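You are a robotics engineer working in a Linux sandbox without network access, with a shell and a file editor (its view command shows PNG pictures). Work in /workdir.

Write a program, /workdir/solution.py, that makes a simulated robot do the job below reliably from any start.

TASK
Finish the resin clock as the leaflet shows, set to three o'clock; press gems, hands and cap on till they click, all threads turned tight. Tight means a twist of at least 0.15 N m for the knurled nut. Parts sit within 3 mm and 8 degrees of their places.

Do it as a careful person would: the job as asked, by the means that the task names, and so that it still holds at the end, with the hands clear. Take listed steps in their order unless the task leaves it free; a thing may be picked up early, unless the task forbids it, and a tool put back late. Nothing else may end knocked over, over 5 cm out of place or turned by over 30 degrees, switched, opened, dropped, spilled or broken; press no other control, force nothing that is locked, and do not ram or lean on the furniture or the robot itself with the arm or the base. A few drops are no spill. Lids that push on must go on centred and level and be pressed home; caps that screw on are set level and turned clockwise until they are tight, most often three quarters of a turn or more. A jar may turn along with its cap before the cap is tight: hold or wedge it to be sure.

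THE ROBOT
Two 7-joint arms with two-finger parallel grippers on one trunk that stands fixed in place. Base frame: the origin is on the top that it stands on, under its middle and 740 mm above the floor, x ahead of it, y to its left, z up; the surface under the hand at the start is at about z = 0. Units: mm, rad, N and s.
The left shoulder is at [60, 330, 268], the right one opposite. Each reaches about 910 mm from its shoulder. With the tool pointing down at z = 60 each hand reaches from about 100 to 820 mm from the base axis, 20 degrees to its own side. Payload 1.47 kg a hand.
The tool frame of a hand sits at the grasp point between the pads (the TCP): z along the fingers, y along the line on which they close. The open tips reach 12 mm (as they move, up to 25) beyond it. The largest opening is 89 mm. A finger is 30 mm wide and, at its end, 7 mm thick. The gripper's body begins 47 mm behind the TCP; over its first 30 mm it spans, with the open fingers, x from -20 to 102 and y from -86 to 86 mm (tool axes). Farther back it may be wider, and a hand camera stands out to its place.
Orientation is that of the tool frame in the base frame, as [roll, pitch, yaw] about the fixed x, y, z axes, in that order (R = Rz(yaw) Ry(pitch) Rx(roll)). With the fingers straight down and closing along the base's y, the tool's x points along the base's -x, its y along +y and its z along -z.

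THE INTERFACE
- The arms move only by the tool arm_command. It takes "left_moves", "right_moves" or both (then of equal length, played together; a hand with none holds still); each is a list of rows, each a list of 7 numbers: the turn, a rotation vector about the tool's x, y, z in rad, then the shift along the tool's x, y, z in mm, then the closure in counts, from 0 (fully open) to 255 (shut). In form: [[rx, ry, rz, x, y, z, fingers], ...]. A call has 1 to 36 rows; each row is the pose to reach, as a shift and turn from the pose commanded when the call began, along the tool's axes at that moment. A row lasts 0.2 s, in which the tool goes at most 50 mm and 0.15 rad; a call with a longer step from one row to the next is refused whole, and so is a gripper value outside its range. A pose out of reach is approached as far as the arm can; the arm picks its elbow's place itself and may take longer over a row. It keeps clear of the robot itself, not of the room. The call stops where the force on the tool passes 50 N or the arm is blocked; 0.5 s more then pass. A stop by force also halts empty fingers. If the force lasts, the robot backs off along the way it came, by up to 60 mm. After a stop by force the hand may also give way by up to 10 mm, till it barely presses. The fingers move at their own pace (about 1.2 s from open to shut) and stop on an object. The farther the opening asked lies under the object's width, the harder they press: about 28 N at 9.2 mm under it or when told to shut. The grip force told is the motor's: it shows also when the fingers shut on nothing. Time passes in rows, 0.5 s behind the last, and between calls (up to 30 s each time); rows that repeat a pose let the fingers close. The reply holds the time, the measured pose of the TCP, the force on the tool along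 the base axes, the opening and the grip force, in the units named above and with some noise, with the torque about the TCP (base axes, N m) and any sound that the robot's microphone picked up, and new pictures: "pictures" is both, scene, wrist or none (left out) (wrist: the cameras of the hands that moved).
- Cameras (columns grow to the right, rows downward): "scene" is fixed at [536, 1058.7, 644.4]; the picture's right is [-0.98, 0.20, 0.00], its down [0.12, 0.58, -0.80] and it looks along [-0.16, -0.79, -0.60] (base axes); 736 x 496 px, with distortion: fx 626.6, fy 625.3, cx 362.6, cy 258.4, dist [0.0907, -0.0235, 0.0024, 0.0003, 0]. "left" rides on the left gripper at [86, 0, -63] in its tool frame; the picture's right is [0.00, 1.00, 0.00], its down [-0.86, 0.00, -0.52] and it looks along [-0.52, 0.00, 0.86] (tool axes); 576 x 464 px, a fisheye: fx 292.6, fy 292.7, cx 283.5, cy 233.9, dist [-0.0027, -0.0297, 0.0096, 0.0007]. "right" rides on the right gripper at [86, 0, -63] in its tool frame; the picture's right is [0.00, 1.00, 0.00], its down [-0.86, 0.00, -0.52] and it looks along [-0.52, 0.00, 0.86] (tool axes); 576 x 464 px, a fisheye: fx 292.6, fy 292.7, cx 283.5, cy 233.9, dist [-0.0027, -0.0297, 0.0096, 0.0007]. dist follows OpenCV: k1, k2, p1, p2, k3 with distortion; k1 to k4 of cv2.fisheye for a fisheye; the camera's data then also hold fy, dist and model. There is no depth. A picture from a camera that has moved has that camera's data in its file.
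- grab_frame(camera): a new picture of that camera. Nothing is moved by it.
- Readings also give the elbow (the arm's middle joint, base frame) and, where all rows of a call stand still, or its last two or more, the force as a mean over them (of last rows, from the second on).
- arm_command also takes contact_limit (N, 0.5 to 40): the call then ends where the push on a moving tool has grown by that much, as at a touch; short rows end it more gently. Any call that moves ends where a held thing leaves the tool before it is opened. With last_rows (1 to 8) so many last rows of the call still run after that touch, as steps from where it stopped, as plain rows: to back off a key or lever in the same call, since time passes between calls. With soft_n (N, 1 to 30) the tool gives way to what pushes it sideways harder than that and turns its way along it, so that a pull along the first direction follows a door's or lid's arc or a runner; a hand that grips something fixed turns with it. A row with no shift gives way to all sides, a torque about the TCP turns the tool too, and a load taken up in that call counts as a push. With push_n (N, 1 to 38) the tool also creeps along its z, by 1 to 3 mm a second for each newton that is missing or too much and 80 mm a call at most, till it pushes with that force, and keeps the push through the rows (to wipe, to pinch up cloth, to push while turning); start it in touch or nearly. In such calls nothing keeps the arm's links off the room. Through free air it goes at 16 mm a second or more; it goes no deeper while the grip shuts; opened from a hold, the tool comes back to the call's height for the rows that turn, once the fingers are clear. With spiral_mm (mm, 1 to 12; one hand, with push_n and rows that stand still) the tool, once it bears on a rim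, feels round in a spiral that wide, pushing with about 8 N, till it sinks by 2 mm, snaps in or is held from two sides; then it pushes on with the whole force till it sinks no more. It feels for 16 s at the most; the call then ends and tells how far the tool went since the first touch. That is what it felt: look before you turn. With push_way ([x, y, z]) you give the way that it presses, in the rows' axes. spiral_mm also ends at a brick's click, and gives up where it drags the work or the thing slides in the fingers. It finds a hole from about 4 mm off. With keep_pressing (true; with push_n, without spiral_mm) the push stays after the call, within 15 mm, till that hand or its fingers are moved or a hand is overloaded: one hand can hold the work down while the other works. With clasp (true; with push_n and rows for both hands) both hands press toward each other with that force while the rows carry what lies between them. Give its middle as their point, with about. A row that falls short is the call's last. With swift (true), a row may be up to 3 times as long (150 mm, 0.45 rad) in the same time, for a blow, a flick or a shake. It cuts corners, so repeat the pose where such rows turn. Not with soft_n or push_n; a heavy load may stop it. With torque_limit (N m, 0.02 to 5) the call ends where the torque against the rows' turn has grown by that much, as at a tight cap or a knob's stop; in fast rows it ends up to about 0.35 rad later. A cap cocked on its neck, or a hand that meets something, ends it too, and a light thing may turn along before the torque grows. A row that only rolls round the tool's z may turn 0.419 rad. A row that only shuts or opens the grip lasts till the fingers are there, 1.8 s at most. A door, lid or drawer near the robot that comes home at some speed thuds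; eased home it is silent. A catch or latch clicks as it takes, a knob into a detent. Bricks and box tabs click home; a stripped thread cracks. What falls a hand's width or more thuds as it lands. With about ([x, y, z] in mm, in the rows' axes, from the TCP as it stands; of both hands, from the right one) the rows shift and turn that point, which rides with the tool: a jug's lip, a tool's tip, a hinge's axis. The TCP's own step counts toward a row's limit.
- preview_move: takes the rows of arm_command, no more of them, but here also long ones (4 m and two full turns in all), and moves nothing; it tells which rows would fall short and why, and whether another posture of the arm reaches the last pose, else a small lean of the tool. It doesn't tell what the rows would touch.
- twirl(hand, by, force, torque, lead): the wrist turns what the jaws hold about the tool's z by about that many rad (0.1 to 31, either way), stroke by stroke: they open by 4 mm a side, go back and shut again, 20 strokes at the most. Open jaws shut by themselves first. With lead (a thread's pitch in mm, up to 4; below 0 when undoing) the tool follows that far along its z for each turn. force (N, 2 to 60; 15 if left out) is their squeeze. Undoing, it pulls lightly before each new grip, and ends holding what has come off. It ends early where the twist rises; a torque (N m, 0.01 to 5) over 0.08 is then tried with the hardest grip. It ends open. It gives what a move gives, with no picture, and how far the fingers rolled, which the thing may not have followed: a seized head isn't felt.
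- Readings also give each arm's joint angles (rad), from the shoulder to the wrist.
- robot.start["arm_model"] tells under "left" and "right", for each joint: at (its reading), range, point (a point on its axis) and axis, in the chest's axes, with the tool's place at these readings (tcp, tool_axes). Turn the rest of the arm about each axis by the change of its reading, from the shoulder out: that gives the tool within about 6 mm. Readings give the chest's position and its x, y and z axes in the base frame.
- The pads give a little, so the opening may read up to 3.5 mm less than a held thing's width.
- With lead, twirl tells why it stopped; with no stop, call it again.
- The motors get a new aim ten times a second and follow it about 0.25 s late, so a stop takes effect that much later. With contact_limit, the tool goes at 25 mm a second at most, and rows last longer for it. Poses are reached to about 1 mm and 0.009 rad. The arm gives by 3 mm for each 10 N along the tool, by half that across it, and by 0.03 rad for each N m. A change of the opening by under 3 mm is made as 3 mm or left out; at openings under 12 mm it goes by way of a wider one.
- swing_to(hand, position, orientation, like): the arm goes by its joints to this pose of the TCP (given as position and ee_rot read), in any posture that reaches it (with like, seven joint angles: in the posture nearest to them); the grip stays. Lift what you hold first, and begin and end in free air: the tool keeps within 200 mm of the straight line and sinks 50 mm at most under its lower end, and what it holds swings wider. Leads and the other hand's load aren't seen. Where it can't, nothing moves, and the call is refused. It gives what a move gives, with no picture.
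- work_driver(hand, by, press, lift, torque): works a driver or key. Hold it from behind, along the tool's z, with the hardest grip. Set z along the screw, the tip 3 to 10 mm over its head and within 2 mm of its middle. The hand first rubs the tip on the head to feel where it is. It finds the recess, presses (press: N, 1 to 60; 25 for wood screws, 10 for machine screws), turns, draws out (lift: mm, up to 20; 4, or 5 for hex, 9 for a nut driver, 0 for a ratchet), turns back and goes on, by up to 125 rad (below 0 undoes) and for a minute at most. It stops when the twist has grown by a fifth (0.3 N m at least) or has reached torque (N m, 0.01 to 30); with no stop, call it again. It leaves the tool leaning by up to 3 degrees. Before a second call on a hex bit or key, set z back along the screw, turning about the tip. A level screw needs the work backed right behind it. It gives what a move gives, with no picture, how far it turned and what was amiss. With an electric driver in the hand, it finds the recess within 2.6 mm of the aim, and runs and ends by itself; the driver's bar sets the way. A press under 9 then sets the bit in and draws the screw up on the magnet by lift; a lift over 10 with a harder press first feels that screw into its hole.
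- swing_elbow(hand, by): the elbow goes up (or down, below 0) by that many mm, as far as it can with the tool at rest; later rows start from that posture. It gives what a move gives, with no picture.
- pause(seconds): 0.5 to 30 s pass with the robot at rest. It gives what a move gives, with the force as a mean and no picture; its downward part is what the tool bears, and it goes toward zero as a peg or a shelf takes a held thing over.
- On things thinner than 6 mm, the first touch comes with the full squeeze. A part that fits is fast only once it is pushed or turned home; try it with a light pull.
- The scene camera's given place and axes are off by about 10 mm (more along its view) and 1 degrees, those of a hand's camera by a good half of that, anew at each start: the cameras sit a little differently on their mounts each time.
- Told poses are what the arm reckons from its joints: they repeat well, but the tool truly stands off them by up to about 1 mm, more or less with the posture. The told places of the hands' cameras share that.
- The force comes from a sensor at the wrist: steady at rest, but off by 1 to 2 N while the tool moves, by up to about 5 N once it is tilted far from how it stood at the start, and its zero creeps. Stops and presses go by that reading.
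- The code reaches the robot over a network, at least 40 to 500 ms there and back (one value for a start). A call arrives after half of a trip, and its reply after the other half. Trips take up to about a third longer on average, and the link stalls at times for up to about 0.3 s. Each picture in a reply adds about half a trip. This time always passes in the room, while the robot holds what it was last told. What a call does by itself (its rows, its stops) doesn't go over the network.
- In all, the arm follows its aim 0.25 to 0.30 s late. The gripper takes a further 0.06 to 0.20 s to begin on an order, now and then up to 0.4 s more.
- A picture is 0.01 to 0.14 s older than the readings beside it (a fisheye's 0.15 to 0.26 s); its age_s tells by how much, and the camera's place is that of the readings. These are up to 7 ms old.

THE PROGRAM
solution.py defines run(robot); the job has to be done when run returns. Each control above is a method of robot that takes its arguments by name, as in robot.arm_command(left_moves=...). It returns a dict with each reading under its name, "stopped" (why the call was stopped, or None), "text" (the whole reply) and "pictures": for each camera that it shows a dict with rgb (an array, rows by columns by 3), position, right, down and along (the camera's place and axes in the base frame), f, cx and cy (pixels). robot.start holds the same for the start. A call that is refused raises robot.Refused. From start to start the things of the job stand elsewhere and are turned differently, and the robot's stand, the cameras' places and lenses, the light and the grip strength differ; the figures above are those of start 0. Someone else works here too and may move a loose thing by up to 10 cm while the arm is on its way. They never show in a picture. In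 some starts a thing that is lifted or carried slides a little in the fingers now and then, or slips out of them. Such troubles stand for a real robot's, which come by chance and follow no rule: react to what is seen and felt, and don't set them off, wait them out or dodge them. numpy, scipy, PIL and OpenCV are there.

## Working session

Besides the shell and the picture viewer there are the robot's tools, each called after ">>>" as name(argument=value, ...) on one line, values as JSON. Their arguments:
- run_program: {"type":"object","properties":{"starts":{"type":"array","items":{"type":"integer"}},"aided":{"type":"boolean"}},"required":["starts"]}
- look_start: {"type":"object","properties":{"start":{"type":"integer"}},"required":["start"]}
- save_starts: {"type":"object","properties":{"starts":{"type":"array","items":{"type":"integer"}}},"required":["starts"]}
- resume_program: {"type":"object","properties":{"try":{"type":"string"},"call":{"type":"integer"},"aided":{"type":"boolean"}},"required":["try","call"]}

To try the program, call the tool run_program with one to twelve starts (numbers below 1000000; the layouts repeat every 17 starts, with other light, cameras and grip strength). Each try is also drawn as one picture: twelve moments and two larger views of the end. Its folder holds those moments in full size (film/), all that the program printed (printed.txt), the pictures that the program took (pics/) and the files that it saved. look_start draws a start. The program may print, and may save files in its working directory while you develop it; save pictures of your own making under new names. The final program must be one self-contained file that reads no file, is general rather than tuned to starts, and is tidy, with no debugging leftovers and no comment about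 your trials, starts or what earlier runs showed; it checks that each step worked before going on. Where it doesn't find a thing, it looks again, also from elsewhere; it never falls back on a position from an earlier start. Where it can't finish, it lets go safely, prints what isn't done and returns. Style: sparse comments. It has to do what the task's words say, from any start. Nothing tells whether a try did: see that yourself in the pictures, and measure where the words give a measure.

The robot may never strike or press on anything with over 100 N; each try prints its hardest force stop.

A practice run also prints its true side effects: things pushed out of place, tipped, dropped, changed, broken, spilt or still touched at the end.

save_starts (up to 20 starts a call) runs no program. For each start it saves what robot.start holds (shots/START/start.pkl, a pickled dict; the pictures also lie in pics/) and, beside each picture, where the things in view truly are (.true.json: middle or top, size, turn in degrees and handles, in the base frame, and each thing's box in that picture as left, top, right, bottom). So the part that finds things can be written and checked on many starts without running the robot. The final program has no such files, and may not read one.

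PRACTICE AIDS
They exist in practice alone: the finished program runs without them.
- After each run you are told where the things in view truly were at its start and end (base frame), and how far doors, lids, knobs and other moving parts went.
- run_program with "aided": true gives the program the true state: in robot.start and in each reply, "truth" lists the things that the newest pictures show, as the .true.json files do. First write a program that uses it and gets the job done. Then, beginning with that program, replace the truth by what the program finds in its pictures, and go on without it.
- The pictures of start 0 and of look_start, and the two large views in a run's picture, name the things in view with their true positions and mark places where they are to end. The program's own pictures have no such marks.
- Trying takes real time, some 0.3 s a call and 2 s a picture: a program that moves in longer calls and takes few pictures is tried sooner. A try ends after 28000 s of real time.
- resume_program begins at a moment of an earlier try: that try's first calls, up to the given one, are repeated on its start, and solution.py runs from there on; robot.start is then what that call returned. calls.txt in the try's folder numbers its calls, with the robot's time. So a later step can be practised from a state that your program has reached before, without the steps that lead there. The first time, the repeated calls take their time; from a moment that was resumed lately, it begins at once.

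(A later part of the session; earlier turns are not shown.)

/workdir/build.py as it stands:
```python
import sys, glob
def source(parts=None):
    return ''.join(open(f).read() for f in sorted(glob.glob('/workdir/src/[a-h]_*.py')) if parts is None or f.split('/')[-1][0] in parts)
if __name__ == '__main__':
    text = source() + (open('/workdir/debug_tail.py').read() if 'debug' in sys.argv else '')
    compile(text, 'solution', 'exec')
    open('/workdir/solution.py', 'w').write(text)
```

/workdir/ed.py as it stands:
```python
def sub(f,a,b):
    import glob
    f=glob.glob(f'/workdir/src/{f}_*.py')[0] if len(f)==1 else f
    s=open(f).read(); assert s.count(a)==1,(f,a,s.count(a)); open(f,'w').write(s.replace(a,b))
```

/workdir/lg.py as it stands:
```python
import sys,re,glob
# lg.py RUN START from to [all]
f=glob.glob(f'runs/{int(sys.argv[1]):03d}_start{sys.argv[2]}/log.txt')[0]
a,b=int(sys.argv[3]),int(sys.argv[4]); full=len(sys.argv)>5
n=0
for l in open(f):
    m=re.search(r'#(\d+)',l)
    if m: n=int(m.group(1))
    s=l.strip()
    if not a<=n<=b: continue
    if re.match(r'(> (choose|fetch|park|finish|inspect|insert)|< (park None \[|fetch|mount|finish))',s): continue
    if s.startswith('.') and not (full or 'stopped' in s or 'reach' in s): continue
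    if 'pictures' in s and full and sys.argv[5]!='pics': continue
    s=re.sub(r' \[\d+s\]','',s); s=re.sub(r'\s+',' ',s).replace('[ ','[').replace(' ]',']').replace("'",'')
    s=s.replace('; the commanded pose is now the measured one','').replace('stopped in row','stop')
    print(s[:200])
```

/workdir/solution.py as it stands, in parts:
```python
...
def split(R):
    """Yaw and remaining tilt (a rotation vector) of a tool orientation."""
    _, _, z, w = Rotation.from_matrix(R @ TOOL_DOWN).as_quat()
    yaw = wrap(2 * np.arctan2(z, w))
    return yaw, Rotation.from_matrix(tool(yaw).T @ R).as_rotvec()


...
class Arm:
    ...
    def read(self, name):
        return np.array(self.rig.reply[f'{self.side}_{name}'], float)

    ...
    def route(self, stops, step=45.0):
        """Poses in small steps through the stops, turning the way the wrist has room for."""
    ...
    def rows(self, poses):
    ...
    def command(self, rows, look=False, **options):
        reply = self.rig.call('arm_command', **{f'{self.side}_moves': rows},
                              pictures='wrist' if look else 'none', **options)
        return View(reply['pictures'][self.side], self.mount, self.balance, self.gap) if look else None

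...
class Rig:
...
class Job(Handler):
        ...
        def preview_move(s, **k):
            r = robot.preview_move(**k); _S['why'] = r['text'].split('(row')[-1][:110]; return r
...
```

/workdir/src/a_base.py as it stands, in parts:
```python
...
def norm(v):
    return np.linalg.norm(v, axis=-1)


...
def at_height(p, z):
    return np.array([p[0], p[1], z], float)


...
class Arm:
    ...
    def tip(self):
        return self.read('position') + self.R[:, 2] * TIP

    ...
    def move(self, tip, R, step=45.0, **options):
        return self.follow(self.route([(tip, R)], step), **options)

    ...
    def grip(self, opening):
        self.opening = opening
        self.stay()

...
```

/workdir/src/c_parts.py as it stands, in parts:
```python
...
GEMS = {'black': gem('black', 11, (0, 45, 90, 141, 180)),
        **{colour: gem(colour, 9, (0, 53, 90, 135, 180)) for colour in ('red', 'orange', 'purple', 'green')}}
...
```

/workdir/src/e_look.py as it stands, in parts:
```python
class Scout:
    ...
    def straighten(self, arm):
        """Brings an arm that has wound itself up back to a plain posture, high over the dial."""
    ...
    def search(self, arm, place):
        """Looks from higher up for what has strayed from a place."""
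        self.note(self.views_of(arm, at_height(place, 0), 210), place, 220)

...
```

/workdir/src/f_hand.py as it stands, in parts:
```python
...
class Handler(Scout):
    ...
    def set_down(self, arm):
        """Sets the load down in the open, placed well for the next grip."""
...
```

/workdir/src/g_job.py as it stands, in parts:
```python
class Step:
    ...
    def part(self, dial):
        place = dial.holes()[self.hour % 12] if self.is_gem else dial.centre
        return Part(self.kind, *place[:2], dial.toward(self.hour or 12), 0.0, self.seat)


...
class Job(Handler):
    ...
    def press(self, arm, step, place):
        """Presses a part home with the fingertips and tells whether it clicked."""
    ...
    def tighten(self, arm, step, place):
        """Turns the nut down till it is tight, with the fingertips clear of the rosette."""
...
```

```bash
cd /workdir; python3 lg.py 30 11 290 332 all | cut -c1-190
```

```text
. #290 663 r [357.8 -303.1 45.] F [0.7 0.4 0.3] g 30.0
. #291 665 r [357.3 -302.5 75.4] F [0.7 0.3 0.1] g 30.0
< press True
. #292 667 r [357.3 -302.5 106.4] F [0.5 0. 0.4] g 30.0
< inspect <red gem [357.3 -302.5 36.5] yaw 300 tilt 0 fl 24 m 0.71 s 285 mg 0>
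truth [(red gem, [359.0, -303.0, 35.0], 101.0, 0)]
. #294 672 r [183.2 -625.6 290.9] F [0.4 0.3 0.6] g 30.0
. #295 675 r [-246.2 -585. 291.4] F [0.7 0.2 0.1] g 30.0 q [-1.5 -0.4 -0.8 2.1 -0.3 1.4 0.3] e94
. #296 676 r swing_elbow {by: 200} [-245.9 -586. 291.6] F [0.7 -0.1 0.6] g 30.0 e70
. #297 682 l [194.1 33.8 158.] F [0.2 0.4 -0.6] g 88.8 e65
. #298 683 l [99.6 -101.2 65.5] F [0.1 0.6 -0.3] g 88.8 q [0.5 0.3 0.8 2.2 0. 0.9 1.] e62
> examine #299 l <orange gem [84.4 -93.8 12.5] yaw 0 tilt 0 fl 0 m 0.82 s 299 mg inf>
! no reach [78.2 -108.8 65.] 12: the arm would meet the other arm; short by 2.0 mm and 0.087 rad; another posture of the arm reaches the l
. #300 690 l [308.6 -106.7 109.5] F [0.1 0.5 -0.3] g 88.8 q [0.4 0.5 0.7 1.8 -0.2 1.2 0.6] e68
. #301 693 l [309.7 -106. 110.1] F [0.1 0.3 -0.5] g 88.8 q [0.2 0.3 0.9 2.1 -0.3 0.9 -0.6] e74
. #302 696 l [308.6 -106.2 110.6] F [0.3 0.1 -0.3] g 88.8 q [-0.1 0.6 1.2 1.9 -0.4 1.1 -1.8] e143
. #303 698 l swing_elbow {by: 200} [309.3 -106.1 110.] F [0.3 0.2 -0.2] g 88.8 q [0.3 0.4 0.7 1.9 -0.1 1. -2.] e61
. #304 701 l [95.4 -105.6 65.] F [0.1 -0.2 -0.2] g 88.8 q [0.5 0.5 1. 2.1 -0.2 1. -2.3] e96
. #306 707 l [250.1 -1.1 109.9] F [0.1 0.2 -0.2] g 88.8 q [0. -0.2 1. 2.5 0.4 0.9 -2.2]
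. #307 711 l [249.9 0.4 110.4] F [0.1 0.1 -0.5] g 88.8 q [-0.4 -0.4 1.5 2.3 0.3 1. -0.9] e105
. #308 712 l swing_elbow {by: 200} [250. 0.8 110.2] F [0.3 0.2 -0.2] g 88.8 q [-0.3 -0.2 1.4 2.3 0.1 1. -0.8]
. #309 715 l [80.2 -109.2 65.] F [0.4 0.7 -0.1] g 88.8 q [-0.6 -0.6 2.1 2. 0.4 1.1 -0.7] e116
< examine <orange gem [85.5 -93.1 12.5] yaw 0 tilt 0 fl 0 m 0.80 s 341 mg 102>
truth [(orange gem, [85.0, -93.0, 11.0], -160.0, 0)]
< choose <grip orange gem yaw 90 lean -0.20 swing 0.00 depth 2.0 tip [85.5 -92.7 10.5] open 30>
> take #310 l <grip orange gem yaw 90 lean -0.20 swing 0.00 depth 2.0 tip [85.5 -92.7 10.5] open 30>
. #311 720 l [85.7 -103.2 63.9] F [0.1 0.2 -0.4] g 29.5 q [-0.6 -0.5 2. 2.1 0.5 1.1 -0.4] e115
. #313 723 l {contact_limit: 8} [84.5 -96.6 26.7] F [0.3 0.2 0.1] g 29.5 q [-0.7 -0.5 2.1 2.2 0.5 1. -0.4] e122
. #314 725 l [85.4 -95. 26.2] F [-0.5 -0.2 -0.3] g 29.5 q [-0.7 -0.5 2.1 2.2 0.5 1. -0.4] e123
. #315 728 l {contact_limit: 5} [85.6 -92.5 9.9] F [0.2 0.1 0.] g 29.5 q [-0.7 -0.6 2.2 2.2 0.6 0.9 -0.5] e128
. #316 729 l [85.5 -92.8 10.1] F [0.2 0.1 0.1] g 18.0 q [-0.7 -0.6 2.2 2.2 0.6 0.9 -0.5] e128
. #317 731 l [85.1 -93.5 36.] F [-0.2 0.2 -0.5] g 18.0 q [-0.6 -0.5 2.1 2.2 0.5 1. -0.4] e120
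< take True
> mount #317 l orange gem at 4
! no reach [262.9 -302.2 34.1] 5: the arm would meet the other arm; short by 22.0 mm and 0.122 rad; another posture of the arm reaches the l
> find_hole #317 l 4
. #318 734 l [111. -141.9 109.1] F [0.3 0. -0.8] g 18.0 q [-0.7 -0.6 2. 1.9 0.6 1.3 -0.1] e129 left hand out of reach, approached as far as the arm can: row 6 (row 6: the arm would meet the 
. #319 735 l swing_elbow {by: 200} [111.1 -141.9 108.9] F [0.2 0.2 -0.6] g 18.0 q [-0.8 -0.5 2.1 1.9 0.5 1.2 -0.1] e116
. #320 736 l [111.3 -141.7 109.9] F [0.2 0.1 -0.6] g 18.0 q [-0.8 -0.5 2. 1.9 0.5 1.2 -0.1] e117 left hand out of reach, approached as far as the arm can: row 2 (row 2: the arm would meet th
. #321 738 l swing_elbow {by: 200} [111.2 -142. 109.9] F [0.2 0.4 -0.3] g 18.0 q [-0.8 -0.5 2.2 1.9 0.5 1.2 -0.] e95
< find_hole [263.1 -302.2 32.]
. #322 739 l [111.4 -142.1 110.1] F [0.1 0.3 -0.3] g 18.0 q [-0.8 -0.5 2.2 1.9 0.5 1.2 -0.] e96 left hand out of reach, approached as far as the arm can: row 2 (row 2: the arm would meet the
. #323 740 l swing_elbow {by: 200} [111.3 -142.2 110.1] F [0.1 0.3 -0.3] g 18.0 q [-0.8 -0.5 2.2 1.9 0.5 1.2 -0.] e96
. #324 742 l [111.3 -142.2 110.1] F [0.1 0.3 -0.4] g 18.0 q [-0.8 -0.5 2.2 1.9 0.5 1.2 -0.] e96 left hand out of reach, approached as far as the arm can: row 2 (row 2: the arm would meet the
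. #325 743 l swing_elbow {by: 200} [111.3 -142.2 110.1] F [0.1 0.2 -0.3] g 18.0 q [-0.8 -0.5 2.2 1.9 0.5 1.2 -0.] e96
< insert False
. #326 746 l [111.4 -142. 83.] F [0.1 -0.2 -0.2] g 18.0 q [-0.7 -0.5 2. 2.1 0.8 1. 0.9] e122
. #327 748 l swing_elbow {by: 200} [111.8 -142. 83.] F [0.1 0. -0.3] g 18.0 q [-1.4 -0.2 2.7 2.2 0.4 0.8 1.2]
. #328 751 l [110.8 -142.1 53.7] F [0.5 0.4 -0.4] g 18.0 q [-1. -0.2 2.5 2.4 0.5 0.4 2.4]
> find_hole #328 l 4
. #329 755 l [253.8 -331.9 74.5] F [0.3 0.3 -0.5] g 18.0 q [-1.6 -0.8 2.7 1.4 0.6 0.9 2.2] e64
< find_hole [263.8 -303.5 32.]
. #331 758 l [263.9 -303.9 53.7] F [0. 0.1 0.] g 18.0 q [-1.5 -0.8 2.6 1.5 0.6 0.8 2.2] e70
. #332 758 l [264.1 -303.5 46.3] F [0.2 0.2 -0.5] g 18.0 q [-1.5 -0.8 2.7 1.5 0.6 0.8 2.2] e70
```

```bash
cd /workdir; python3 lg.py 30 1 389 410 all | awk '/no reach/{c++; if(c%15!=1) next} {print}' | cut -c1-200; grep -n "^[0-9]* " runs/030_start1/calls.txt | sed -n 1,3p | cut -c1-200; grep -o "would meet[^;]*;" -h runs/0[23]*/log.txt | sort | uniq -c
```

```text
. #389 885 l [228.5 -270.1 72.9] F [-0.2 0.8 -1.3] g 30.0
< press True
! no reach [219.3 -248.6 103.4] 1: the arm would meet the other arm; short by 3.0 mm and 0.0 rad; another posture of the arm reaches the last
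! no reach [247.9 -267.7 103.4] 1: the arm would meet the other arm; short by 3.0 mm and 0.0 rad; another posture of the arm reaches the last
! no reach [241.9 -253.1 103.4] 1: the arm would meet the other arm; short by 3.0 mm and 0.0 rad; another posture of the arm reaches the last
< inspect None
! no reach [366.4 587.1 290.] 1: the arm would meet the other arm; short by 3.0 mm and 0.0 rad; another posture of the arm reaches the last
. #390 906 l [228.2 -269.3 105.9] F [-0.2 0.6 -1.6] g 30.0 left hand out of reach, approached as far as the arm can: row 1 (row 1: the arm would meet the other arm; short by 3.0 mm and 0.0 rad)
. #391 908 l swing_elbow {by: 200} [228.1 -269.1 105.7] F [-0.3 0.7 -1.4] g 30.0
. #392 911 l [285.4 177.8 216.4] F [0. 0.3 -1.5] g 30.0
. #393 915 l [215.8 519.1 291.] F [-0.1 0.5 -1.5] g 30.0 e181
. #394 916 l swing_elbow {by: 200} [215.9 519.1 290.7] F [-0.1 0.5 -1.3] g 30.0 e94
. #395 920 l [-247.8 586.5 289.9] F [-0.2 0.5 -1.3] g 30.0 q [-1. -0.8 -1. 2. -0.7 1.6 0.6] e216
. #396 922 l swing_elbow {by: 200} [-246.3 587.3 289.7] F [-0.2 0.7 -1.3] g 30.0 e67
. #397 923 l [-246.5 586.7 289.6] F [-0.2 0.6 -1.3] g 30.0 e66
. #398 924 l swing_elbow {by: 200} [-246.4 586.7 289.9] F [0. 0.6 -1.5] g 30.0
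. #399 930 r [195.5 -569.4 290.5] F [0.1 -0.3 -0.7] g 88.3
. #400 934 r [276.7 -565.1 289.8] F [0.4 -0.4 -0.6] g 88.3
. #401 937 r [276.7 -565.5 290.8] F [0.5 -0.4 -1.1] g 88.3
. #402 941 r [409.5 -114.8 161.8] F [0.5 -0.5 -0.9] g 88.3 q [-0.1 -0.3 0.7 2.5 -0.1 0.8 -2.] e66
. #403 944 r [463.5 75.4 64.2] F [0.4 -0.8 -1.1] g 88.3 q [0.2 0.5 0.8 2. -0.9 0.8 -1.7] e95
> examine #404 r <purple gem [479.9 75.7 12.5] yaw 0 tilt 0 fl 0 m 0.88 s 440 mg inf>
. #405 949 r [472.9 91.7 110.3] F [0.4 -0.1 -1.] g 88.3 e68
. #406 951 r [474.2 90.2 64.2] F [0.6 -0.7 -0.8] g 88.3 e72
< examine <purple gem [480.2 75.4 12.5] yaw 0 tilt 0 fl 0 m 0.89 s 500 mg 190>
truth [(purple gem, [480.0, 75.0, 11.0], 58.0, 0)]
< choose <grip purple gem yaw 0 lean 0.00 swing 0.00 depth 2.0 tip [480.2 75.4 10.5] open 30>
> take #407 r <grip purple gem yaw 0 lean 0.00 swing 0.00 depth 2.0 tip [480.2 75.4 10.5] open 30>
. #408 956 r [479.5 77.4 110.] F [0.1 -0.1 -1.2] g 30.5 q [0.1 0.6 0.9 1.7 -0.6 1. -1.8] e101
. #409 958 r swing_elbow {by: 200} [479.3 77.6 110.2] F [0.1 -0.6 -0.9] g 30.5 e64
. #410 960 r [480.7 75.3 65.9] F [0. -0.6 -0.8] g 30.5 e75
1:1 1.4 s arm_command
2:2 2.5 s arm_command
3:3 2.9 s preview_move
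    178 would meet the other arm;
    357 would meet the robot's body;
```

```bash
cd /workdir; grep -E " 88[3-9]\.[0-9] s" runs/030_start1/calls.txt | head -8; cat > /tmp/exp.py <<'EOF'


def run(robot):
    rig = Rig(robot); arm = rig.arms[0]; arm.opening = 30
    print(arm.tip, arm.read('joint angles'))
    for goal in ([0, 0, 100], [40, 100, 100], [-60, -40, 60]):
        poses = arm.route([(arm.tip + [0, 0, 37], arm.R), (arm.tip + goal, arm.R)])
        print(len(poses), robot.preview_move(left_moves=arm.rows(poses))['text'])
    poses = arm.route([(arm.tip + [0, 0, 37], arm.R), (arm.tip + [40, 100, 100], arm.R)])
    arm.command(arm.rows(poses)); print(poses[-1][0], arm.tip, rig.reply['stopped'], [l for l in rig.reply['text'].split('\n') if 'reach' in l])
EOF
python3 build.py; cat /tmp/exp.py >> solution.py
```

```text
459 883.5 s arm_command
460 885.3 s arm_command
461 885.7 s preview_move
462 886.1 s preview_move
463 886.5 s preview_move
464 886.9 s preview_move
465 887.2 s preview_move
466 887.6 s preview_move
```

>>> resume_program(try="030_start1", call=460, aided=true)

```text
start 1: the program ran to its end; ended at 888 s after 4 calls; force stops 0; side effects: none; picture: runs/031_start1/film.png
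truly, at the start (base frame, mm): pink rosette middle [426.0, -507.0, 4.0], turned 118.0 degrees; red gem middle [457.0, -25.0, 11.0], turned 90.0 degrees; red gem middle [475.0, 24.0, 11.0], turned -170.0 degrees; black gem middle [283.0, 222.0, 11.0], turned 31.0 degrees; orange gem middle [99.0, -201.0, 11.0], turned -2.0 degrees; orange gem middle [66.0, -164.0, 11.0], turned 119.0 degrees; black gem middle [244.0, 109.0, 17.0], turned -90.0 degrees; green gem middle [471.0, 145.0, 11.0], turned -116.0 degrees; green gem middle [304.0, -80.0, 11.0], turned 95.0 degrees; black gem middle [106.0, 24.0, 11.0], turned -121.0 degrees; purple gem middle [424.0, 108.0, 11.0], turned 174.0 degrees; purple gem middle [480.0, 75.0, 11.0], turned 58.0 degrees; black gem middle [103.0, -105.0, 11.0], turned -104.0 degrees; knurled nut middle [226.0, -503.0, 5.0], turned -136.0 degrees; hour hand middle [393.0, -442.0, 5.0], turned 3.0 degrees; minute hand middle [198.0, -650.0, 5.0], turned -112.0 degrees
truly, at the end (base frame, mm): pink rosette middle [426.0, -507.0, 4.0], turned 118.0 degrees; red gem middle [359.0, -302.0, 35.0], turned -90.0 degrees; red gem middle [393.0, -267.0, 35.0], turned 25.0 degrees; black gem middle [311.0, -316.0, 35.0], turned -149.0 degrees; orange gem middle [264.0, -303.0, 35.0], turned -54.0 degrees; orange gem middle [229.0, -269.0, 35.0], turned -138.0 degrees; black gem middle [310.0, -126.0, 35.0], turned 136.0 degrees; green gem middle [471.0, 145.0, 11.0], turned -116.0 degrees; green gem middle [304.0, -80.0, 11.0], turned 95.0 degrees; black gem middle [216.0, -221.0, 35.0], turned 149.0 degrees; purple gem middle [424.0, 108.0, 11.0], turned 174.0 degrees; purple gem middle [480.0, 75.0, 11.0], turned 58.0 degrees; black gem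 middle [406.0, -220.0, 35.0], turned 95.0 degrees; knurled nut middle [226.0, -503.0, 5.0], turned -136.0 degrees; hour hand middle [393.0, -442.0, 5.0], turned 3.0 degrees; minute hand middle [198.0, -650.0, 5.0], turned -112.0 degrees
[ 228.41692128 -270.23413014   72.70016134] [ 1.068  0.672  0.3    1.503 -0.216  0.998  0.241]
3 left hand would fall short: row 1, 2, 3 (row 1: the arm would meet the other arm; short by 3.0 mm and 0.0 rad; no clear posture reaches the last pose from here; it does with the tool turned by [-0.244, 0.105, 0.0] rad about the base axes)
4 left hand would fall short: row 1 (row 1: the arm would meet the other arm; short by 3.0 mm and 0.0 rad; another posture of the arm reaches the last pose)
3 left hand would fall short: row 1, 2, 3 (row 1: the arm would meet the other arm; short by 3.0 mm and 0.0 rad; no clear posture reaches the last pose from here)
[ 268.41692128 -170.23413014  172.70016134] [ 228.09792141 -269.48788114  105.80021134] None ['left hand out of reach, approached as far as the arm can: row 1 (row 1: the arm would meet the other arm; short by 3.0 mm and 0.0 rad)']
```

```bash
cd /workdir; cat > /tmp/e1.py <<'EOF'
from ed import sub
sub('a', """        \"\"\"Whether the arm could follow the poses; nothing moves.\"\"\"
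""", """        \"\"\"Whether the arm could follow the poses, but for one slight miss on the way; nothing moves.\"\"\"
""")
sub('a', """        return 'would fall short' not in reply['text']
""", """        slight = re.search(r'fall short: row (\\d+) \\(.*?short by \\d\\.\\d+ mm', reply['text'])
        return int(slight[1]) < len(sparse) if slight else 'fall short' not in reply['text']
""")
sub('a', """            poses = poses[count:]
            if self.rig.reply['stopped'] or 'out of reach' in self.rig.reply['text']:
                return False
""", """            short = re.search(r'out of reach.*?row (\\d+)', self.rig.reply['text'])
            count = int(short[1]) if short else count
            if self.rig.reply['stopped'] or short and (count == len(poses) or norm(self.tip - poses[count - 1][0]) > 12):
                return False
            poses = poses[count:]
""")
sub('f', """        self.opening = part.kind.width + 10

""", """        self.opening = part.kind.width + 10
        spare = before - self.depth * np.cos(lean)
        self.seats = part.tilt == 0 and (lean == 0 or part.kind in GEMS.values() and spare > 3.3)

""")
sub('f', """        grip.score -= 40 * abs(lean) + 12 * (lean != 0) + 30 * skew + 12 * (part.kind.bladed and np.cos(angle) > 0)
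""", """        grip.score -= 40 * abs(lean) + 12 * (lean != 0) + 8 * (part.tilt == 0 and not grip.seats)
        grip.score -= 30 * skew + 12 * (part.kind.bladed and np.cos(angle) > 0)
""")
sub('g', """        if part.tilt == 0 and (step.is_gem or grip.lean == 0):
            return arm
        return self.set_down(arm)
""", """        return arm if grip.seats else self.set_down(arm)
""")
sub('g', """        load, goal = arm.load, step.part(self.dials[arm])
        poses""", """        load, goal = arm.load, step.part(self.dials[arm])
        self.straighten(arm)
        poses""")
sub('g', """            arm.move(at_height(arm.tip, tip[2] + step.entry - step.seat + 12), R, step=5)
""", """            arm.lift(tip[2] + step.entry - step.seat + 12, step=5)
""")
sub('g', """            elif fast:
                return True
            else:
                fast = (self.press if step.snaps else self.tighten)(arm, step, place if attempt == 0 else part.middle)
""", """            elif step.snaps and not fast:
                fast = self.press(arm, step, part.middle if attempt else place)
            elif fast or self.tighten(arm, step, place):
                return True
""")
sub('g', """            if arm.tip[2] < 200:
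                arm.move(at_height(arm.tip, 200), arm.R)
""", """            arm.lift(200)
""")
sub('e', """                arm.move(at_height(arm.tip, max(arm.tip[2], 200)), arm.R)
""", """                arm.lift(200)
""")
sub('a', """    def settle(self""", """    def lift(self, height, step=45.0):
        if self.tip[2] < height:
            self.move(at_height(self.tip, height), self.R, step)

    def settle(self""")
EOF
PYTHONPATH=. python3 /tmp/e1.py && python3 build.py debug
```

```text
(no output)
```

>>> run_program(starts=[18,20,21,22,23,24,25,26,27,28], aided=true)

```text
start 18: the program ran to its end; ended at 1647 s after 846 calls; force stops 0; side effects: none; picture: runs/032_start18/film.png
truly, at the start (base frame, mm): pink rosette middle [426.0, -507.0, 4.0], turned 118.0 degrees; red gem middle [457.0, -25.0, 11.0], turned 90.0 degrees; red gem middle [475.0, 24.0, 11.0], turned -170.0 degrees; black gem middle [283.0, 222.0, 11.0], turned 31.0 degrees; orange gem middle [99.0, -201.0, 11.0], turned -2.0 degrees; orange gem middle [66.0, -164.0, 11.0], turned 119.0 degrees; black gem middle [244.0, 109.0, 17.0], turned -90.0 degrees; green gem middle [471.0, 145.0, 11.0], turned -116.0 degrees; green gem middle [304.0, -80.0, 11.0], turned 94.0 degrees; black gem middle [106.0, 24.0, 11.0], turned -121.0 degrees; purple gem middle [424.0, 108.0, 11.0], turned 174.0 degrees; purple gem middle [480.0, 75.0, 11.0], turned 58.0 degrees; black gem middle [103.0, -105.0, 11.0], turned -104.0 degrees; knurled nut middle [226.0, -503.0, 5.0], turned -136.0 degrees; hour hand middle [393.0, -442.0, 5.0], turned 3.0 degrees; minute hand middle [198.0, -650.0, 5.0], turned -112.0 degrees
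truly, at the end (base frame, mm): pink rosette middle [311.0, -221.0, 36.0], turned -91.0 degrees; red gem middle [392.0, -269.0, 35.0], turned -76.0 degrees; red gem middle [357.0, -303.0, 35.0], turned 9.0 degrees; black gem middle [405.0, -222.0, 35.0], turned -135.0 degrees; orange gem middle [262.0, -302.0, 35.0], turned -58.0 degrees; orange gem middle [227.0, -267.0, 35.0], turned -138.0 degrees; black gem middle [312.0, -125.0, 35.0], turned 134.0 degrees; green gem middle [264.0, -137.0, 35.0], turned 108.0 degrees; green gem middle [229.0, -172.0, 35.0], turned -131.0 degrees; black gem middle [215.0, -219.0, 35.0], turned 147.0 degrees; purple gem middle [393.0, -174.0, 35.0], turned -22.0 degrees; purple gem middle [359.0, -139.0, 35.0], turned -93.0 degrees; black gem middle [309.0, -315.0, 35.0], turned 76.0 degrees; knurled nut middle [310.0, -220.0, 44.0], turned 69.0 degrees; hour hand middle [310.0, -244.0, 56.0], turned -90.0 degrees; minute hand middle [346.0, -221.0, 65.0], turned -90.0 degrees
events press+ press+ press+ press+ press+ press+ press+ press+ press+ press+ press+ press+ set_down press+ calls 713 1758s

start 20: the program ran to its end; ended at 1564 s after 768 calls; force stops 0; side effects: none; picture: runs/032_start20/film.png
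truly, at the start (base frame, mm): pink rosette middle [451.0, -453.0, 4.0], turned 81.0 degrees; red gem middle [118.0, -108.0, 11.0], turned -65.0 degrees; red gem middle [194.0, -130.0, 11.0], turned -85.0 degrees; black gem middle [286.0, 267.0, 11.0], turned -66.0 degrees; orange gem middle [486.0, 119.0, 11.0], turned 90.0 degrees; orange gem middle [530.0, 154.0, 11.0], turned 27.0 degrees; black gem middle [481.0, 31.0, 11.0], turned 144.0 degrees; green gem middle [353.0, -406.0, 11.0], turned -133.0 degrees; green gem middle [450.0, 176.0, 11.0], turned -95.0 degrees; black gem middle [134.0, -159.0, 11.0], turned 65.0 degrees; purple gem middle [441.0, 124.0, 11.0], turned 58.0 degrees; purple gem middle [164.0, 11.0, 11.0], turned 89.0 degrees; black gem middle [150.0, -49.0, 11.0], turned -138.0 degrees; knurled nut middle [367.0, -485.0, 5.0], turned 160.0 degrees; hour hand middle [282.0, -354.0, 5.0], turned -65.0 degrees; minute hand middle [278.0, -551.0, 5.0], turned 129.0 degrees
truly, at the end (base frame, mm): pink rosette middle [361.0, -170.0, 36.0], turned -136.0 degrees; red gem middle [405.0, -254.0, 35.0], turned 129.0 degrees; red gem middle [441.0, -220.0, 35.0], turned 109.0 degrees; black gem middle [265.0, -167.0, 35.0], turned 157.0 degrees; orange gem middle [310.0, -251.0, 35.0], turned -77.0 degrees; orange gem middle [276.0, -215.0, 35.0], turned -49.0 degrees; black gem middle [455.0, -173.0, 35.0], turned -22.0 degrees; green gem middle [279.0, -120.0, 35.0], turned 60.0 degrees; green gem middle [315.0, -86.0, 35.0], turned -133.0 degrees; black gem middle [363.0, -75.0, 35.0], turned -87.0 degrees; purple gem middle [410.0, -89.0, 35.0], turned -93.0 degrees; purple gem middle [444.0, -125.0, 35.0], turned 178.0 degrees; black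 gem middle [357.0, -265.0, 35.0], turned 40.0 degrees; knurled nut middle [360.0, -170.0, 44.0], turned -9.0 degrees; hour hand middle [360.0, -194.0, 56.0], turned -90.0 degrees; minute hand middle [396.0, -169.0, 65.0], turned -88.0 degrees
events press+ press+ press+ set_down press+ press+ press+ calls 650 1670s

start 21: the program ran to its end; ended at 1726 s after 829 calls; force stops 0; side effects: none; picture: runs/032_start21/film.png
truly, at the start (base frame, mm): pink rosette middle [557.0, -257.0, 4.0], turned 118.0 degrees; red gem middle [84.0, -31.0, 11.0], turned -152.0 degrees; red gem middle [257.0, 90.0, 11.0], turned -46.0 degrees; black gem middle [453.0, 7.0, 11.0], turned -26.0 degrees; orange gem middle [133.0, 160.0, 11.0], turned 79.0 degrees; orange gem middle [299.0, -10.0, 9.0], turned 45.0 degrees; black gem middle [280.0, 126.0, 11.0], turned 99.0 degrees; green gem middle [138.0, -109.0, 11.0], turned -140.0 degrees; green gem middle [95.0, 203.0, 11.0], turned -127.0 degrees; black gem middle [238.0, -258.0, 11.0], turned -140.0 degrees; purple gem middle [59.0, -78.0, 11.0], turned -143.0 degrees; purple gem middle [41.0, 134.0, 11.0], turned 32.0 degrees; black gem middle [336.0, 57.0, 11.0], turned 1.0 degrees; knurled nut middle [549.0, -336.0, 5.0], turned 21.0 degrees; hour hand middle [644.0, -261.0, 5.0], turned 134.0 degrees; minute hand middle [569.0, -161.0, 5.0], turned -45.0 degrees
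truly, at the end (base frame, mm): pink rosette middle [376.0, -148.0, 36.0], turned -90.0 degrees; red gem middle [468.0, -124.0, 35.0], turned 132.0 degrees; red gem middle [467.0, -173.0, 35.0], turned 164.0 degrees; black gem middle [443.0, -81.0, 35.0], turned -177.0 degrees; orange gem middle [400.0, -240.0, 35.0], turned 79.0 degrees; orange gem middle [351.0, -240.0, 35.0], turned -58.0 degrees; black gem middle [309.0, -81.0, 35.0], turned -36.0 degrees; green gem middle [284.0, -172.0, 35.0], turned 100.0 degrees; green gem middle [284.0, -123.0, 35.0], turned -8.0 degrees; black gem middle [308.0, -215.0, 35.0], turned 25.0 degrees; purple gem middle [351.0, -56.0, 35.0], turned -53.0 degrees; purple gem middle [401.0, -57.0, 35.0], turned -118.0 degrees; black gem middle [442.0, -216.0, 35.0], turned -164.0 degrees; knurled nut middle [376.0, -148.0, 44.0], turned 128.0 degrees; hour hand middle [393.0, -165.0, 56.0], turned -44.0 degrees; minute hand middle [401.0, -123.0, 65.0], turned -44.0 degrees
events press+ press+ press+ press+ set_down set_down press+ press+ press+ press+ press- press+ calls 690 1871s

start 22: the program ran to its end; ended at 1730 s after 819 calls; force stops 0; side effects: none; picture: runs/032_start22/film.png
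truly, at the start (base frame, mm): pink rosette middle [352.0, -555.0, 4.0], turned -79.0 degrees; red gem middle [137.0, -26.0, 11.0], turned 105.0 degrees; red gem middle [504.0, -80.0, 11.0], turned 36.0 degrees; black gem middle [457.0, 13.0, 11.0], turned 177.0 degrees; orange gem middle [239.0, 249.0, 11.0], turned 64.0 degrees; orange gem middle [175.0, -122.0, 11.0], turned -150.0 degrees; black gem middle [404.0, 204.0, 12.0], turned -112.0 degrees; green gem middle [113.0, -108.0, 11.0], turned 3.0 degrees; green gem middle [162.0, 43.0, 11.0], turned 43.0 degrees; black gem middle [469.0, 141.0, 11.0], turned -150.0 degrees; purple gem middle [304.0, 250.0, 11.0], turned -83.0 degrees; purple gem middle [480.0, 59.0, 11.0], turned 45.0 degrees; black gem middle [508.0, -126.0, 11.0], turned -164.0 degrees; knurled nut middle [231.0, -464.0, 5.0], turned 152.0 degrees; hour hand middle [468.0, -497.0, 5.0], turned 76.0 degrees; minute hand middle [334.0, -475.0, 5.0], turned 118.0 degrees
truly, at the end (base frame, mm): pink rosette middle [360.0, -170.0, 36.0], turned 89.0 degrees; red gem middle [442.0, -219.0, 35.0], turned -90.0 degrees; red gem middle [406.0, -253.0, 35.0], turned -115.0 degrees; black gem middle [358.0, -265.0, 35.0], turned 10.0 degrees; orange gem middle [277.0, -216.0, 35.0], turned -88.0 degrees; orange gem middle [311.0, -251.0, 35.0], turned 43.0 degrees; black gem middle [362.0, -75.0, 35.0], turned -136.0 degrees; green gem middle [314.0, -87.0, 35.0], turned -133.0 degrees; green gem middle [279.0, -121.0, 35.0], turned 148.0 degrees; black gem middle [265.0, -168.0, 35.0], turned 74.0 degrees; purple gem middle [443.0, -124.0, 35.0], turned 126.0 degrees; purple gem middle [409.0, -88.0, 35.0], turned -106.0 degrees; black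 gem middle [455.0, -172.0, 35.0], turned 45.0 degrees; knurled nut middle [360.0, -170.0, 44.0], turned 1.0 degrees; hour hand middle [360.0, -194.0, 56.0], turned -91.0 degrees; minute hand middle [396.0, -169.0, 65.0], turned -88.0 degrees
events unwind press+ set_down set_down unwind press+ press+ unwind press+ press+ press+ set_down press+ calls 694 1777s

start 23: the program ran to its end; ended at 1625 s after 861 calls; force stops 0; side effects: none; picture: runs/032_start23/film.png
truly, at the start (base frame, mm): pink rosette middle [454.0, -386.0, 4.0], turned -63.0 degrees; red gem middle [165.0, 38.0, 11.0], turned 106.0 degrees; red gem middle [461.0, 153.0, 11.0], turned 39.0 degrees; black gem middle [204.0, 1.0, 11.0], turned 100.0 degrees; orange gem middle [204.0, 134.0, 11.0], turned -24.0 degrees; orange gem middle [199.0, -64.0, 11.0], turned -126.0 degrees; black gem middle [391.0, 253.0, 11.0], turned -78.0 degrees; green gem middle [162.0, -128.0, 11.0], turned -64.0 degrees; green gem middle [506.0, 102.0, 11.0], turned 122.0 degrees; black gem middle [442.0, 15.0, 11.0], turned 168.0 degrees; purple gem middle [458.0, 81.0, 9.0], turned -86.0 degrees; purple gem middle [574.0, 184.0, 11.0], turned -75.0 degrees; black gem middle [155.0, -19.0, 11.0], turned -166.0 degrees; knurled nut middle [163.0, -230.0, 5.0], turned -78.0 degrees; hour hand middle [348.0, -435.0, 5.0], turned 166.0 degrees; minute hand middle [260.0, -393.0, 5.0], turned 134.0 degrees
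truly, at the end (base frame, mm): pink rosette middle [359.0, -171.0, 36.0], turned 88.0 degrees; red gem middle [441.0, -220.0, 35.0], turned 180.0 degrees; red gem middle [405.0, -254.0, 35.0], turned -127.0 degrees; black gem middle [363.0, -75.0, 35.0], turned -142.0 degrees; orange gem middle [310.0, -251.0, 35.0], turned 169.0 degrees; orange gem middle [276.0, -215.0, 35.0], turned 82.0 degrees; black gem middle [357.0, -265.0, 35.0], turned 115.0 degrees; green gem middle [279.0, -120.0, 35.0], turned 160.0 degrees; green gem middle [315.0, -86.0, 35.0], turned 158.0 degrees; black gem middle [455.0, -173.0, 35.0], turned 1.0 degrees; purple gem middle [444.0, -125.0, 35.0], turned 148.0 degrees; purple gem middle [410.0, -89.0, 35.0], turned -122.0 degrees; black gem middle [265.0, -167.0, 35.0], turned -63.0 degrees; knurled nut middle [360.0, -170.0, 44.0], turned -100.0 degrees; hour hand middle [359.0, -194.0, 56.0], turned -92.0 degrees; minute hand middle [396.0, -170.0, 65.0], turned -90.0 degrees
events unwind unwind press+ press+ press+ press+ press+ press+ set_down unwind set_down set_down press+ set_down press+ press+ calls 725 1744s

start 24: the program ran to its end; ended at 1532 s after 834 calls; force stops 0; side effects: none; picture: runs/032_start24/film.png
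truly, at the start (base frame, mm): pink rosette middle [318.0, 366.0, 4.0], turned -157.0 degrees; red gem middle [360.0, 343.0, 11.0], turned -5.0 degrees; red gem middle [681.0, 268.0, 11.0], turned 131.0 degrees; black gem middle [388.0, 393.0, 11.0], turned 69.0 degrees; orange gem middle [603.0, 471.0, 17.0], turned 87.0 degrees; orange gem middle [731.0, 282.0, 11.0], turned 127.0 degrees; black gem middle [629.0, 262.0, 11.0], turned 64.0 degrees; green gem middle [331.0, 461.0, 11.0], turned 110.0 degrees; green gem middle [574.0, 244.0, 11.0], turned -80.0 degrees; black gem middle [763.0, 401.0, 11.0], turned 134.0 degrees; purple gem middle [693.0, 347.0, 11.0], turned -16.0 degrees; purple gem middle [591.0, 149.0, 11.0], turned -161.0 degrees; black gem middle [773.0, 343.0, 11.0], turned -90.0 degrees; knurled nut middle [192.0, -61.0, 5.0], turned 129.0 degrees; hour hand middle [291.0, 57.0, 5.0], turned -71.0 degrees; minute hand middle [112.0, 166.0, 5.0], turned 163.0 degrees
truly, at the end (base frame, mm): pink rosette middle [417.0, 191.0, 36.0], turned -46.0 degrees; red gem middle [390.0, 100.0, 35.0], turned 8.0 degrees; red gem middle [439.0, 99.0, 35.0], turned -126.0 degrees; black gem middle [486.0, 256.0, 35.0], turned 173.0 degrees; orange gem middle [325.0, 169.0, 35.0], turned 175.0 degrees; orange gem middle [326.0, 218.0, 35.0], turned -160.0 degrees; black gem middle [483.0, 122.0, 35.0], turned 168.0 degrees; green gem middle [444.0, 282.0, 35.0], turned -146.0 degrees; green gem middle [395.0, 283.0, 35.0], turned 55.0 degrees; black gem middle [348.0, 126.0, 35.0], turned 103.0 degrees; purple gem middle [510.0, 213.0, 35.0], turned 102.0 degrees; purple gem middle [508.0, 164.0, 35.0], turned 62.0 degrees; black gem middle [352.0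, 260.0, 35.0], turned 29.0 degrees; knurled nut middle [417.0, 191.0, 44.0], turned -77.0 degrees; hour hand middle [400.0, 174.0, 56.0], turned -135.0 degrees; minute hand middle [443.0, 166.0, 65.0], turned -133.0 degrees
events press+ press+ press+ press+ press+ press+ press+ press+ press+ press+ set_down press+ press+ calls 704 1715s

start 25: the program ran to its end; ended at 1748 s after 883 calls; force stops 0; side effects: none; picture: runs/032_start25/film.png
truly, at the start (base frame, mm): pink rosette middle [428.0, -443.0, 4.0], turned -27.0 degrees; red gem middle [124.0, 120.0, 11.0], turned -12.0 degrees; red gem middle [224.0, -280.0, 11.0], turned -160.0 degrees; black gem middle [315.0, 52.0, 11.0], turned -173.0 degrees; orange gem middle [361.0, 13.0, 11.0], turned -20.0 degrees; orange gem middle [334.0, -17.0, 11.0], turned 96.0 degrees; black gem middle [142.0, -193.0, 11.0], turned 135.0 degrees; green gem middle [319.0, -334.0, 11.0], turned -111.0 degrees; green gem middle [245.0, -147.0, 11.0], turned -131.0 degrees; black gem middle [173.0, -224.0, 11.0], turned -167.0 degrees; purple gem middle [137.0, -86.0, 11.0], turned 33.0 degrees; purple gem middle [186.0, -168.0, 11.0], turned -39.0 degrees; black gem middle [263.0, 113.0, 11.0], turned -108.0 degrees; knurled nut middle [569.0, -270.0, 5.0], turned 41.0 degrees; hour hand middle [587.0, -532.0, 5.0], turned -143.0 degrees; minute hand middle [625.0, -350.0, 5.0], turned 161.0 degrees
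truly, at the end (base frame, mm): pink rosette middle [410.0, -184.0, 36.0], turned 134.0 degrees; red gem middle [503.0, -162.0, 35.0], turned 167.0 degrees; red gem middle [501.0, -211.0, 35.0], turned -27.0 degrees; black gem middle [341.0, -249.0, 35.0], turned 20.0 degrees; orange gem middle [432.0, -276.0, 35.0], turned 173.0 degrees; orange gem middle [383.0, -275.0, 35.0], turned -30.0 degrees; black gem middle [479.0, -118.0, 35.0], turned 58.0 degrees; green gem middle [318.0, -206.0, 35.0], turned 22.0 degrees; green gem middle [319.0, -157.0, 35.0], turned -58.0 degrees; black gem middle [475.0, -253.0, 35.0], turned 162.0 degrees; purple gem middle [388.0, -91.0, 35.0], turned -119.0 degrees; purple gem middle [437.0, -93.0, 35.0], turned -70.0 degrees; black gem middle [345.0, -115.0, 35.0], turned 101.0 degrees; knurled nut middle [410.0, -184.0, 44.0], turned -161.0 degrees; hour hand middle [427.0, -201.0, 56.0], turned -45.0 degrees; minute hand middle [436.0, -159.0, 65.0], turned -46.0 degrees
events press+ press+ press+ press+ press+ press+ press+ search take- set_down unwind press+ press+ press+ press+ press+ press+ press+ calls 742 1836s

start 26: the program ran to its end; ended at 1935 s after 934 calls; force stops 0; side effects: none; picture: runs/032_start26/film.png
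truly, at the start (base frame, mm): pink rosette middle [541.0, -586.0, 4.0], turned -74.0 degrees; red gem middle [297.0, 28.0, 11.0], turned 40.0 degrees; black gem middle [351.0, 5.0, 11.0], turned -42.0 degrees; orange gem middle [189.0, -271.0, 11.0], turned 35.0 degrees; orange gem middle [203.0, 101.0, 11.0], turned -45.0 degrees; black gem middle [168.0, -194.0, 11.0], turned 121.0 degrees; green gem middle [405.0, -43.0, 11.0], turned 170.0 degrees; green gem middle [264.0, 133.0, 11.0], turned -64.0 degrees; black gem middle [112.0, -135.0, 11.0], turned -139.0 degrees; purple gem middle [164.0, -301.0, 11.0], turned -179.0 degrees; purple gem middle [269.0, -121.0, 11.0], turned -79.0 degrees; black gem middle [335.0, -37.0, 11.0], turned 145.0 degrees; knurled nut middle [577.0, -443.0, 5.0], turned 134.0 degrees; hour hand middle [302.0, -539.0, 5.0], turned 76.0 degrees; minute hand middle [566.0, -317.0, 5.0], turned 109.0 degrees; spindle cap middle [590.0, -377.0, 7.0], turned 145.0 degrees
truly, at the end (base frame, mm): pink rosette middle [374.0, -218.0, 36.0], turned 89.0 degrees; red gem middle [466.0, -245.0, 35.0], turned 44.0 degrees; red gem middle [467.0, -195.0, 35.0], turned -140.0 degrees; black gem middle [443.0, -153.0, 35.0], turned 167.0 degrees; orange gem middle [398.0, -311.0, 35.0], turned -12.0 degrees; orange gem middle [349.0, -310.0, 35.0], turned 134.0 degrees; black gem middle [307.0, -285.0, 35.0], turned -121.0 degrees; green gem middle [284.0, -193.0, 35.0], turned 18.0 degrees; green gem middle [283.0, -242.0, 35.0], turned 160.0 degrees; black gem middle [309.0, -151.0, 35.0], turned 175.0 degrees; purple gem middle [401.0, -127.0, 35.0], turned -134.0 degrees; purple gem middle [352.0, -127.0, 35.0], turned -5.0 degrees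; black gem middle [441.0, -287.0, 35.0], turned -141.0 degrees; knurled nut middle [375.0, -219.0, 45.0], turned -44.0 degrees; hour hand middle [392.0, -236.0, 56.0], turned -46.0 degrees; minute hand middle [400.0, -192.0, 65.0], turned -43.0 degrees
events press+ press+ press+ press+ press+ press+ press+ press+ search take- set_down set_down unwind press+ press+ press+ press+ calls 769 2011s

start 27: the program ran to its end; ended at 1859 s after 1069 calls; force stops 0; side effects: none; picture: runs/032_start27/film.png
truly, at the start (base frame, mm): pink rosette middle [505.0, -558.0, 4.0], turned -90.0 degrees; red gem middle [315.0, 84.0, 11.0], turned 81.0 degrees; red gem middle [396.0, 62.0, 11.0], turned -19.0 degrees; black gem middle [234.0, 109.0, 11.0], turned -172.0 degrees; orange gem middle [70.0, 106.0, 11.0], turned 92.0 degrees; orange gem middle [354.0, -22.0, 11.0], turned 122.0 degrees; black gem middle [195.0, -66.0, 17.0], turned -29.0 degrees; green gem middle [184.0, -250.0, 11.0], turned 88.0 degrees; green gem middle [262.0, -129.0, 11.0], turned 34.0 degrees; black gem middle [94.0, -170.0, 11.0], turned 134.0 degrees; purple gem middle [310.0, -35.0, 11.0], turned -4.0 degrees; purple gem middle [281.0, 22.0, 11.0], turned -149.0 degrees; black gem middle [267.0, -365.0, 11.0], turned 25.0 degrees; knurled nut middle [608.0, -469.0, 5.0], turned 145.0 degrees; hour hand middle [720.0, -484.0, 5.0], turned 65.0 degrees; minute hand middle [611.0, -312.0, 5.0], turned 74.0 degrees
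truly, at the end (base frame, mm): pink rosette middle [375.0, -219.0, 36.0], turned 90.0 degrees; red gem middle [467.0, -194.0, 35.0], turned -98.0 degrees; red gem middle [467.0, -243.0, 35.0], turned 56.0 degrees; black gem middle [443.0, -286.0, 35.0], turned 9.0 degrees; orange gem middle [351.0, -310.0, 35.0], turned -104.0 degrees; orange gem middle [400.0, -310.0, 35.0], turned 135.0 degrees; black gem middle [308.0, -286.0, 35.0], turned 16.0 degrees; green gem middle [284.0, -194.0, 35.0], turned 101.0 degrees; green gem middle [284.0, -243.0, 35.0], turned 78.0 degrees; black gem middle [443.0, -151.0, 35.0], turned 74.0 degrees; purple gem middle [400.0, -127.0, 35.0], turned -156.0 degrees; purple gem middle [351.0, -127.0, 35.0], turned 60.0 degrees; black gem middle [308.0, -151.0, 35.0], turned -86.0 degrees; knurled nut middle [375.0, -218.0, 44.0], turned -41.0 degrees; hour hand middle [393.0, -235.0, 56.0], turned -44.0 degrees; minute hand middle [399.0, -192.0, 65.0], turned -42.0 degrees
events search press+ press+ set_down set_down set_down press+ unwind press+ unwind press+ press+ press+ press+ press+ press+ press+ insert- inspect search mount survey align press+ search press+ press+ calls 893 1991s

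start 28: the program ran to its end; ended at 1707 s after 976 calls; force stops 0; side effects: none; picture: runs/032_start28/film.png
truly, at the start (base frame, mm): pink rosette middle [547.0, -402.0, 4.0], turned -93.0 degrees; red gem middle [481.0, 9.0, 11.0], turned -79.0 degrees; red gem middle [338.0, -66.0, 11.0], turned 31.0 degrees; black gem middle [462.0, 134.0, 11.0], turned -33.0 degrees; orange gem middle [85.0, -93.0, 11.0], turned -160.0 degrees; orange gem middle [189.0, 133.0, 11.0], turned -13.0 degrees; black gem middle [181.0, 78.0, 11.0], turned 68.0 degrees; green gem middle [352.0, 194.0, 11.0], turned -174.0 degrees; green gem middle [69.0, -46.0, 11.0], turned -179.0 degrees; black gem middle [443.0, -35.0, 11.0], turned -4.0 degrees; purple gem middle [69.0, -139.0, 11.0], turned 126.0 degrees; purple gem middle [405.0, 112.0, 11.0], turned 44.0 degrees; black gem middle [470.0, 207.0, 11.0], turned 95.0 degrees; knurled nut middle [361.0, -549.0, 5.0], turned -69.0 degrees; hour hand middle [300.0, -564.0, 5.0], turned -38.0 degrees; minute hand middle [142.0, -164.0, 5.0], turned 42.0 degrees
truly, at the end (base frame, mm): pink rosette middle [310.0, -221.0, 36.0], turned -43.0 degrees; red gem middle [360.0, -301.0, 35.0], turned 141.0 degrees; red gem middle [394.0, -265.0, 35.0], turned 153.0 degrees; black gem middle [307.0, -125.0, 35.0], turned -166.0 degrees; orange gem middle [229.0, -270.0, 35.0], turned -129.0 degrees; orange gem middle [265.0, -304.0, 35.0], turned -177.0 degrees; black gem middle [313.0, -315.0, 35.0], turned -110.0 degrees; green gem middle [260.0, -139.0, 35.0], turned 52.0 degrees; green gem middle [226.0, -175.0, 35.0], turned -77.0 degrees; black gem middle [405.0, -217.0, 35.0], turned -168.0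 degrees; purple gem middle [391.0, -170.0, 35.0], turned -66.0 degrees; purple gem middle [355.0, -136.0, 35.0], turned -105.0 degrees; black gem middle [215.0, -223.0, 35.0], turned 171.0 degrees; knurled nut middle [310.0, -220.0, 44.0], turned 133.0 degrees; hour hand middle [310.0, -244.0, 56.0], turned -91.0 degrees; minute hand middle [346.0, -221.0, 65.0], turned -91.0 degrees
events press+ press+ press+ press+ press+ search recover mount set_down unwind set_down unwind press+ press+ press+ press+ search take- press+ set_down press+ press+ calls 824 1837s
```

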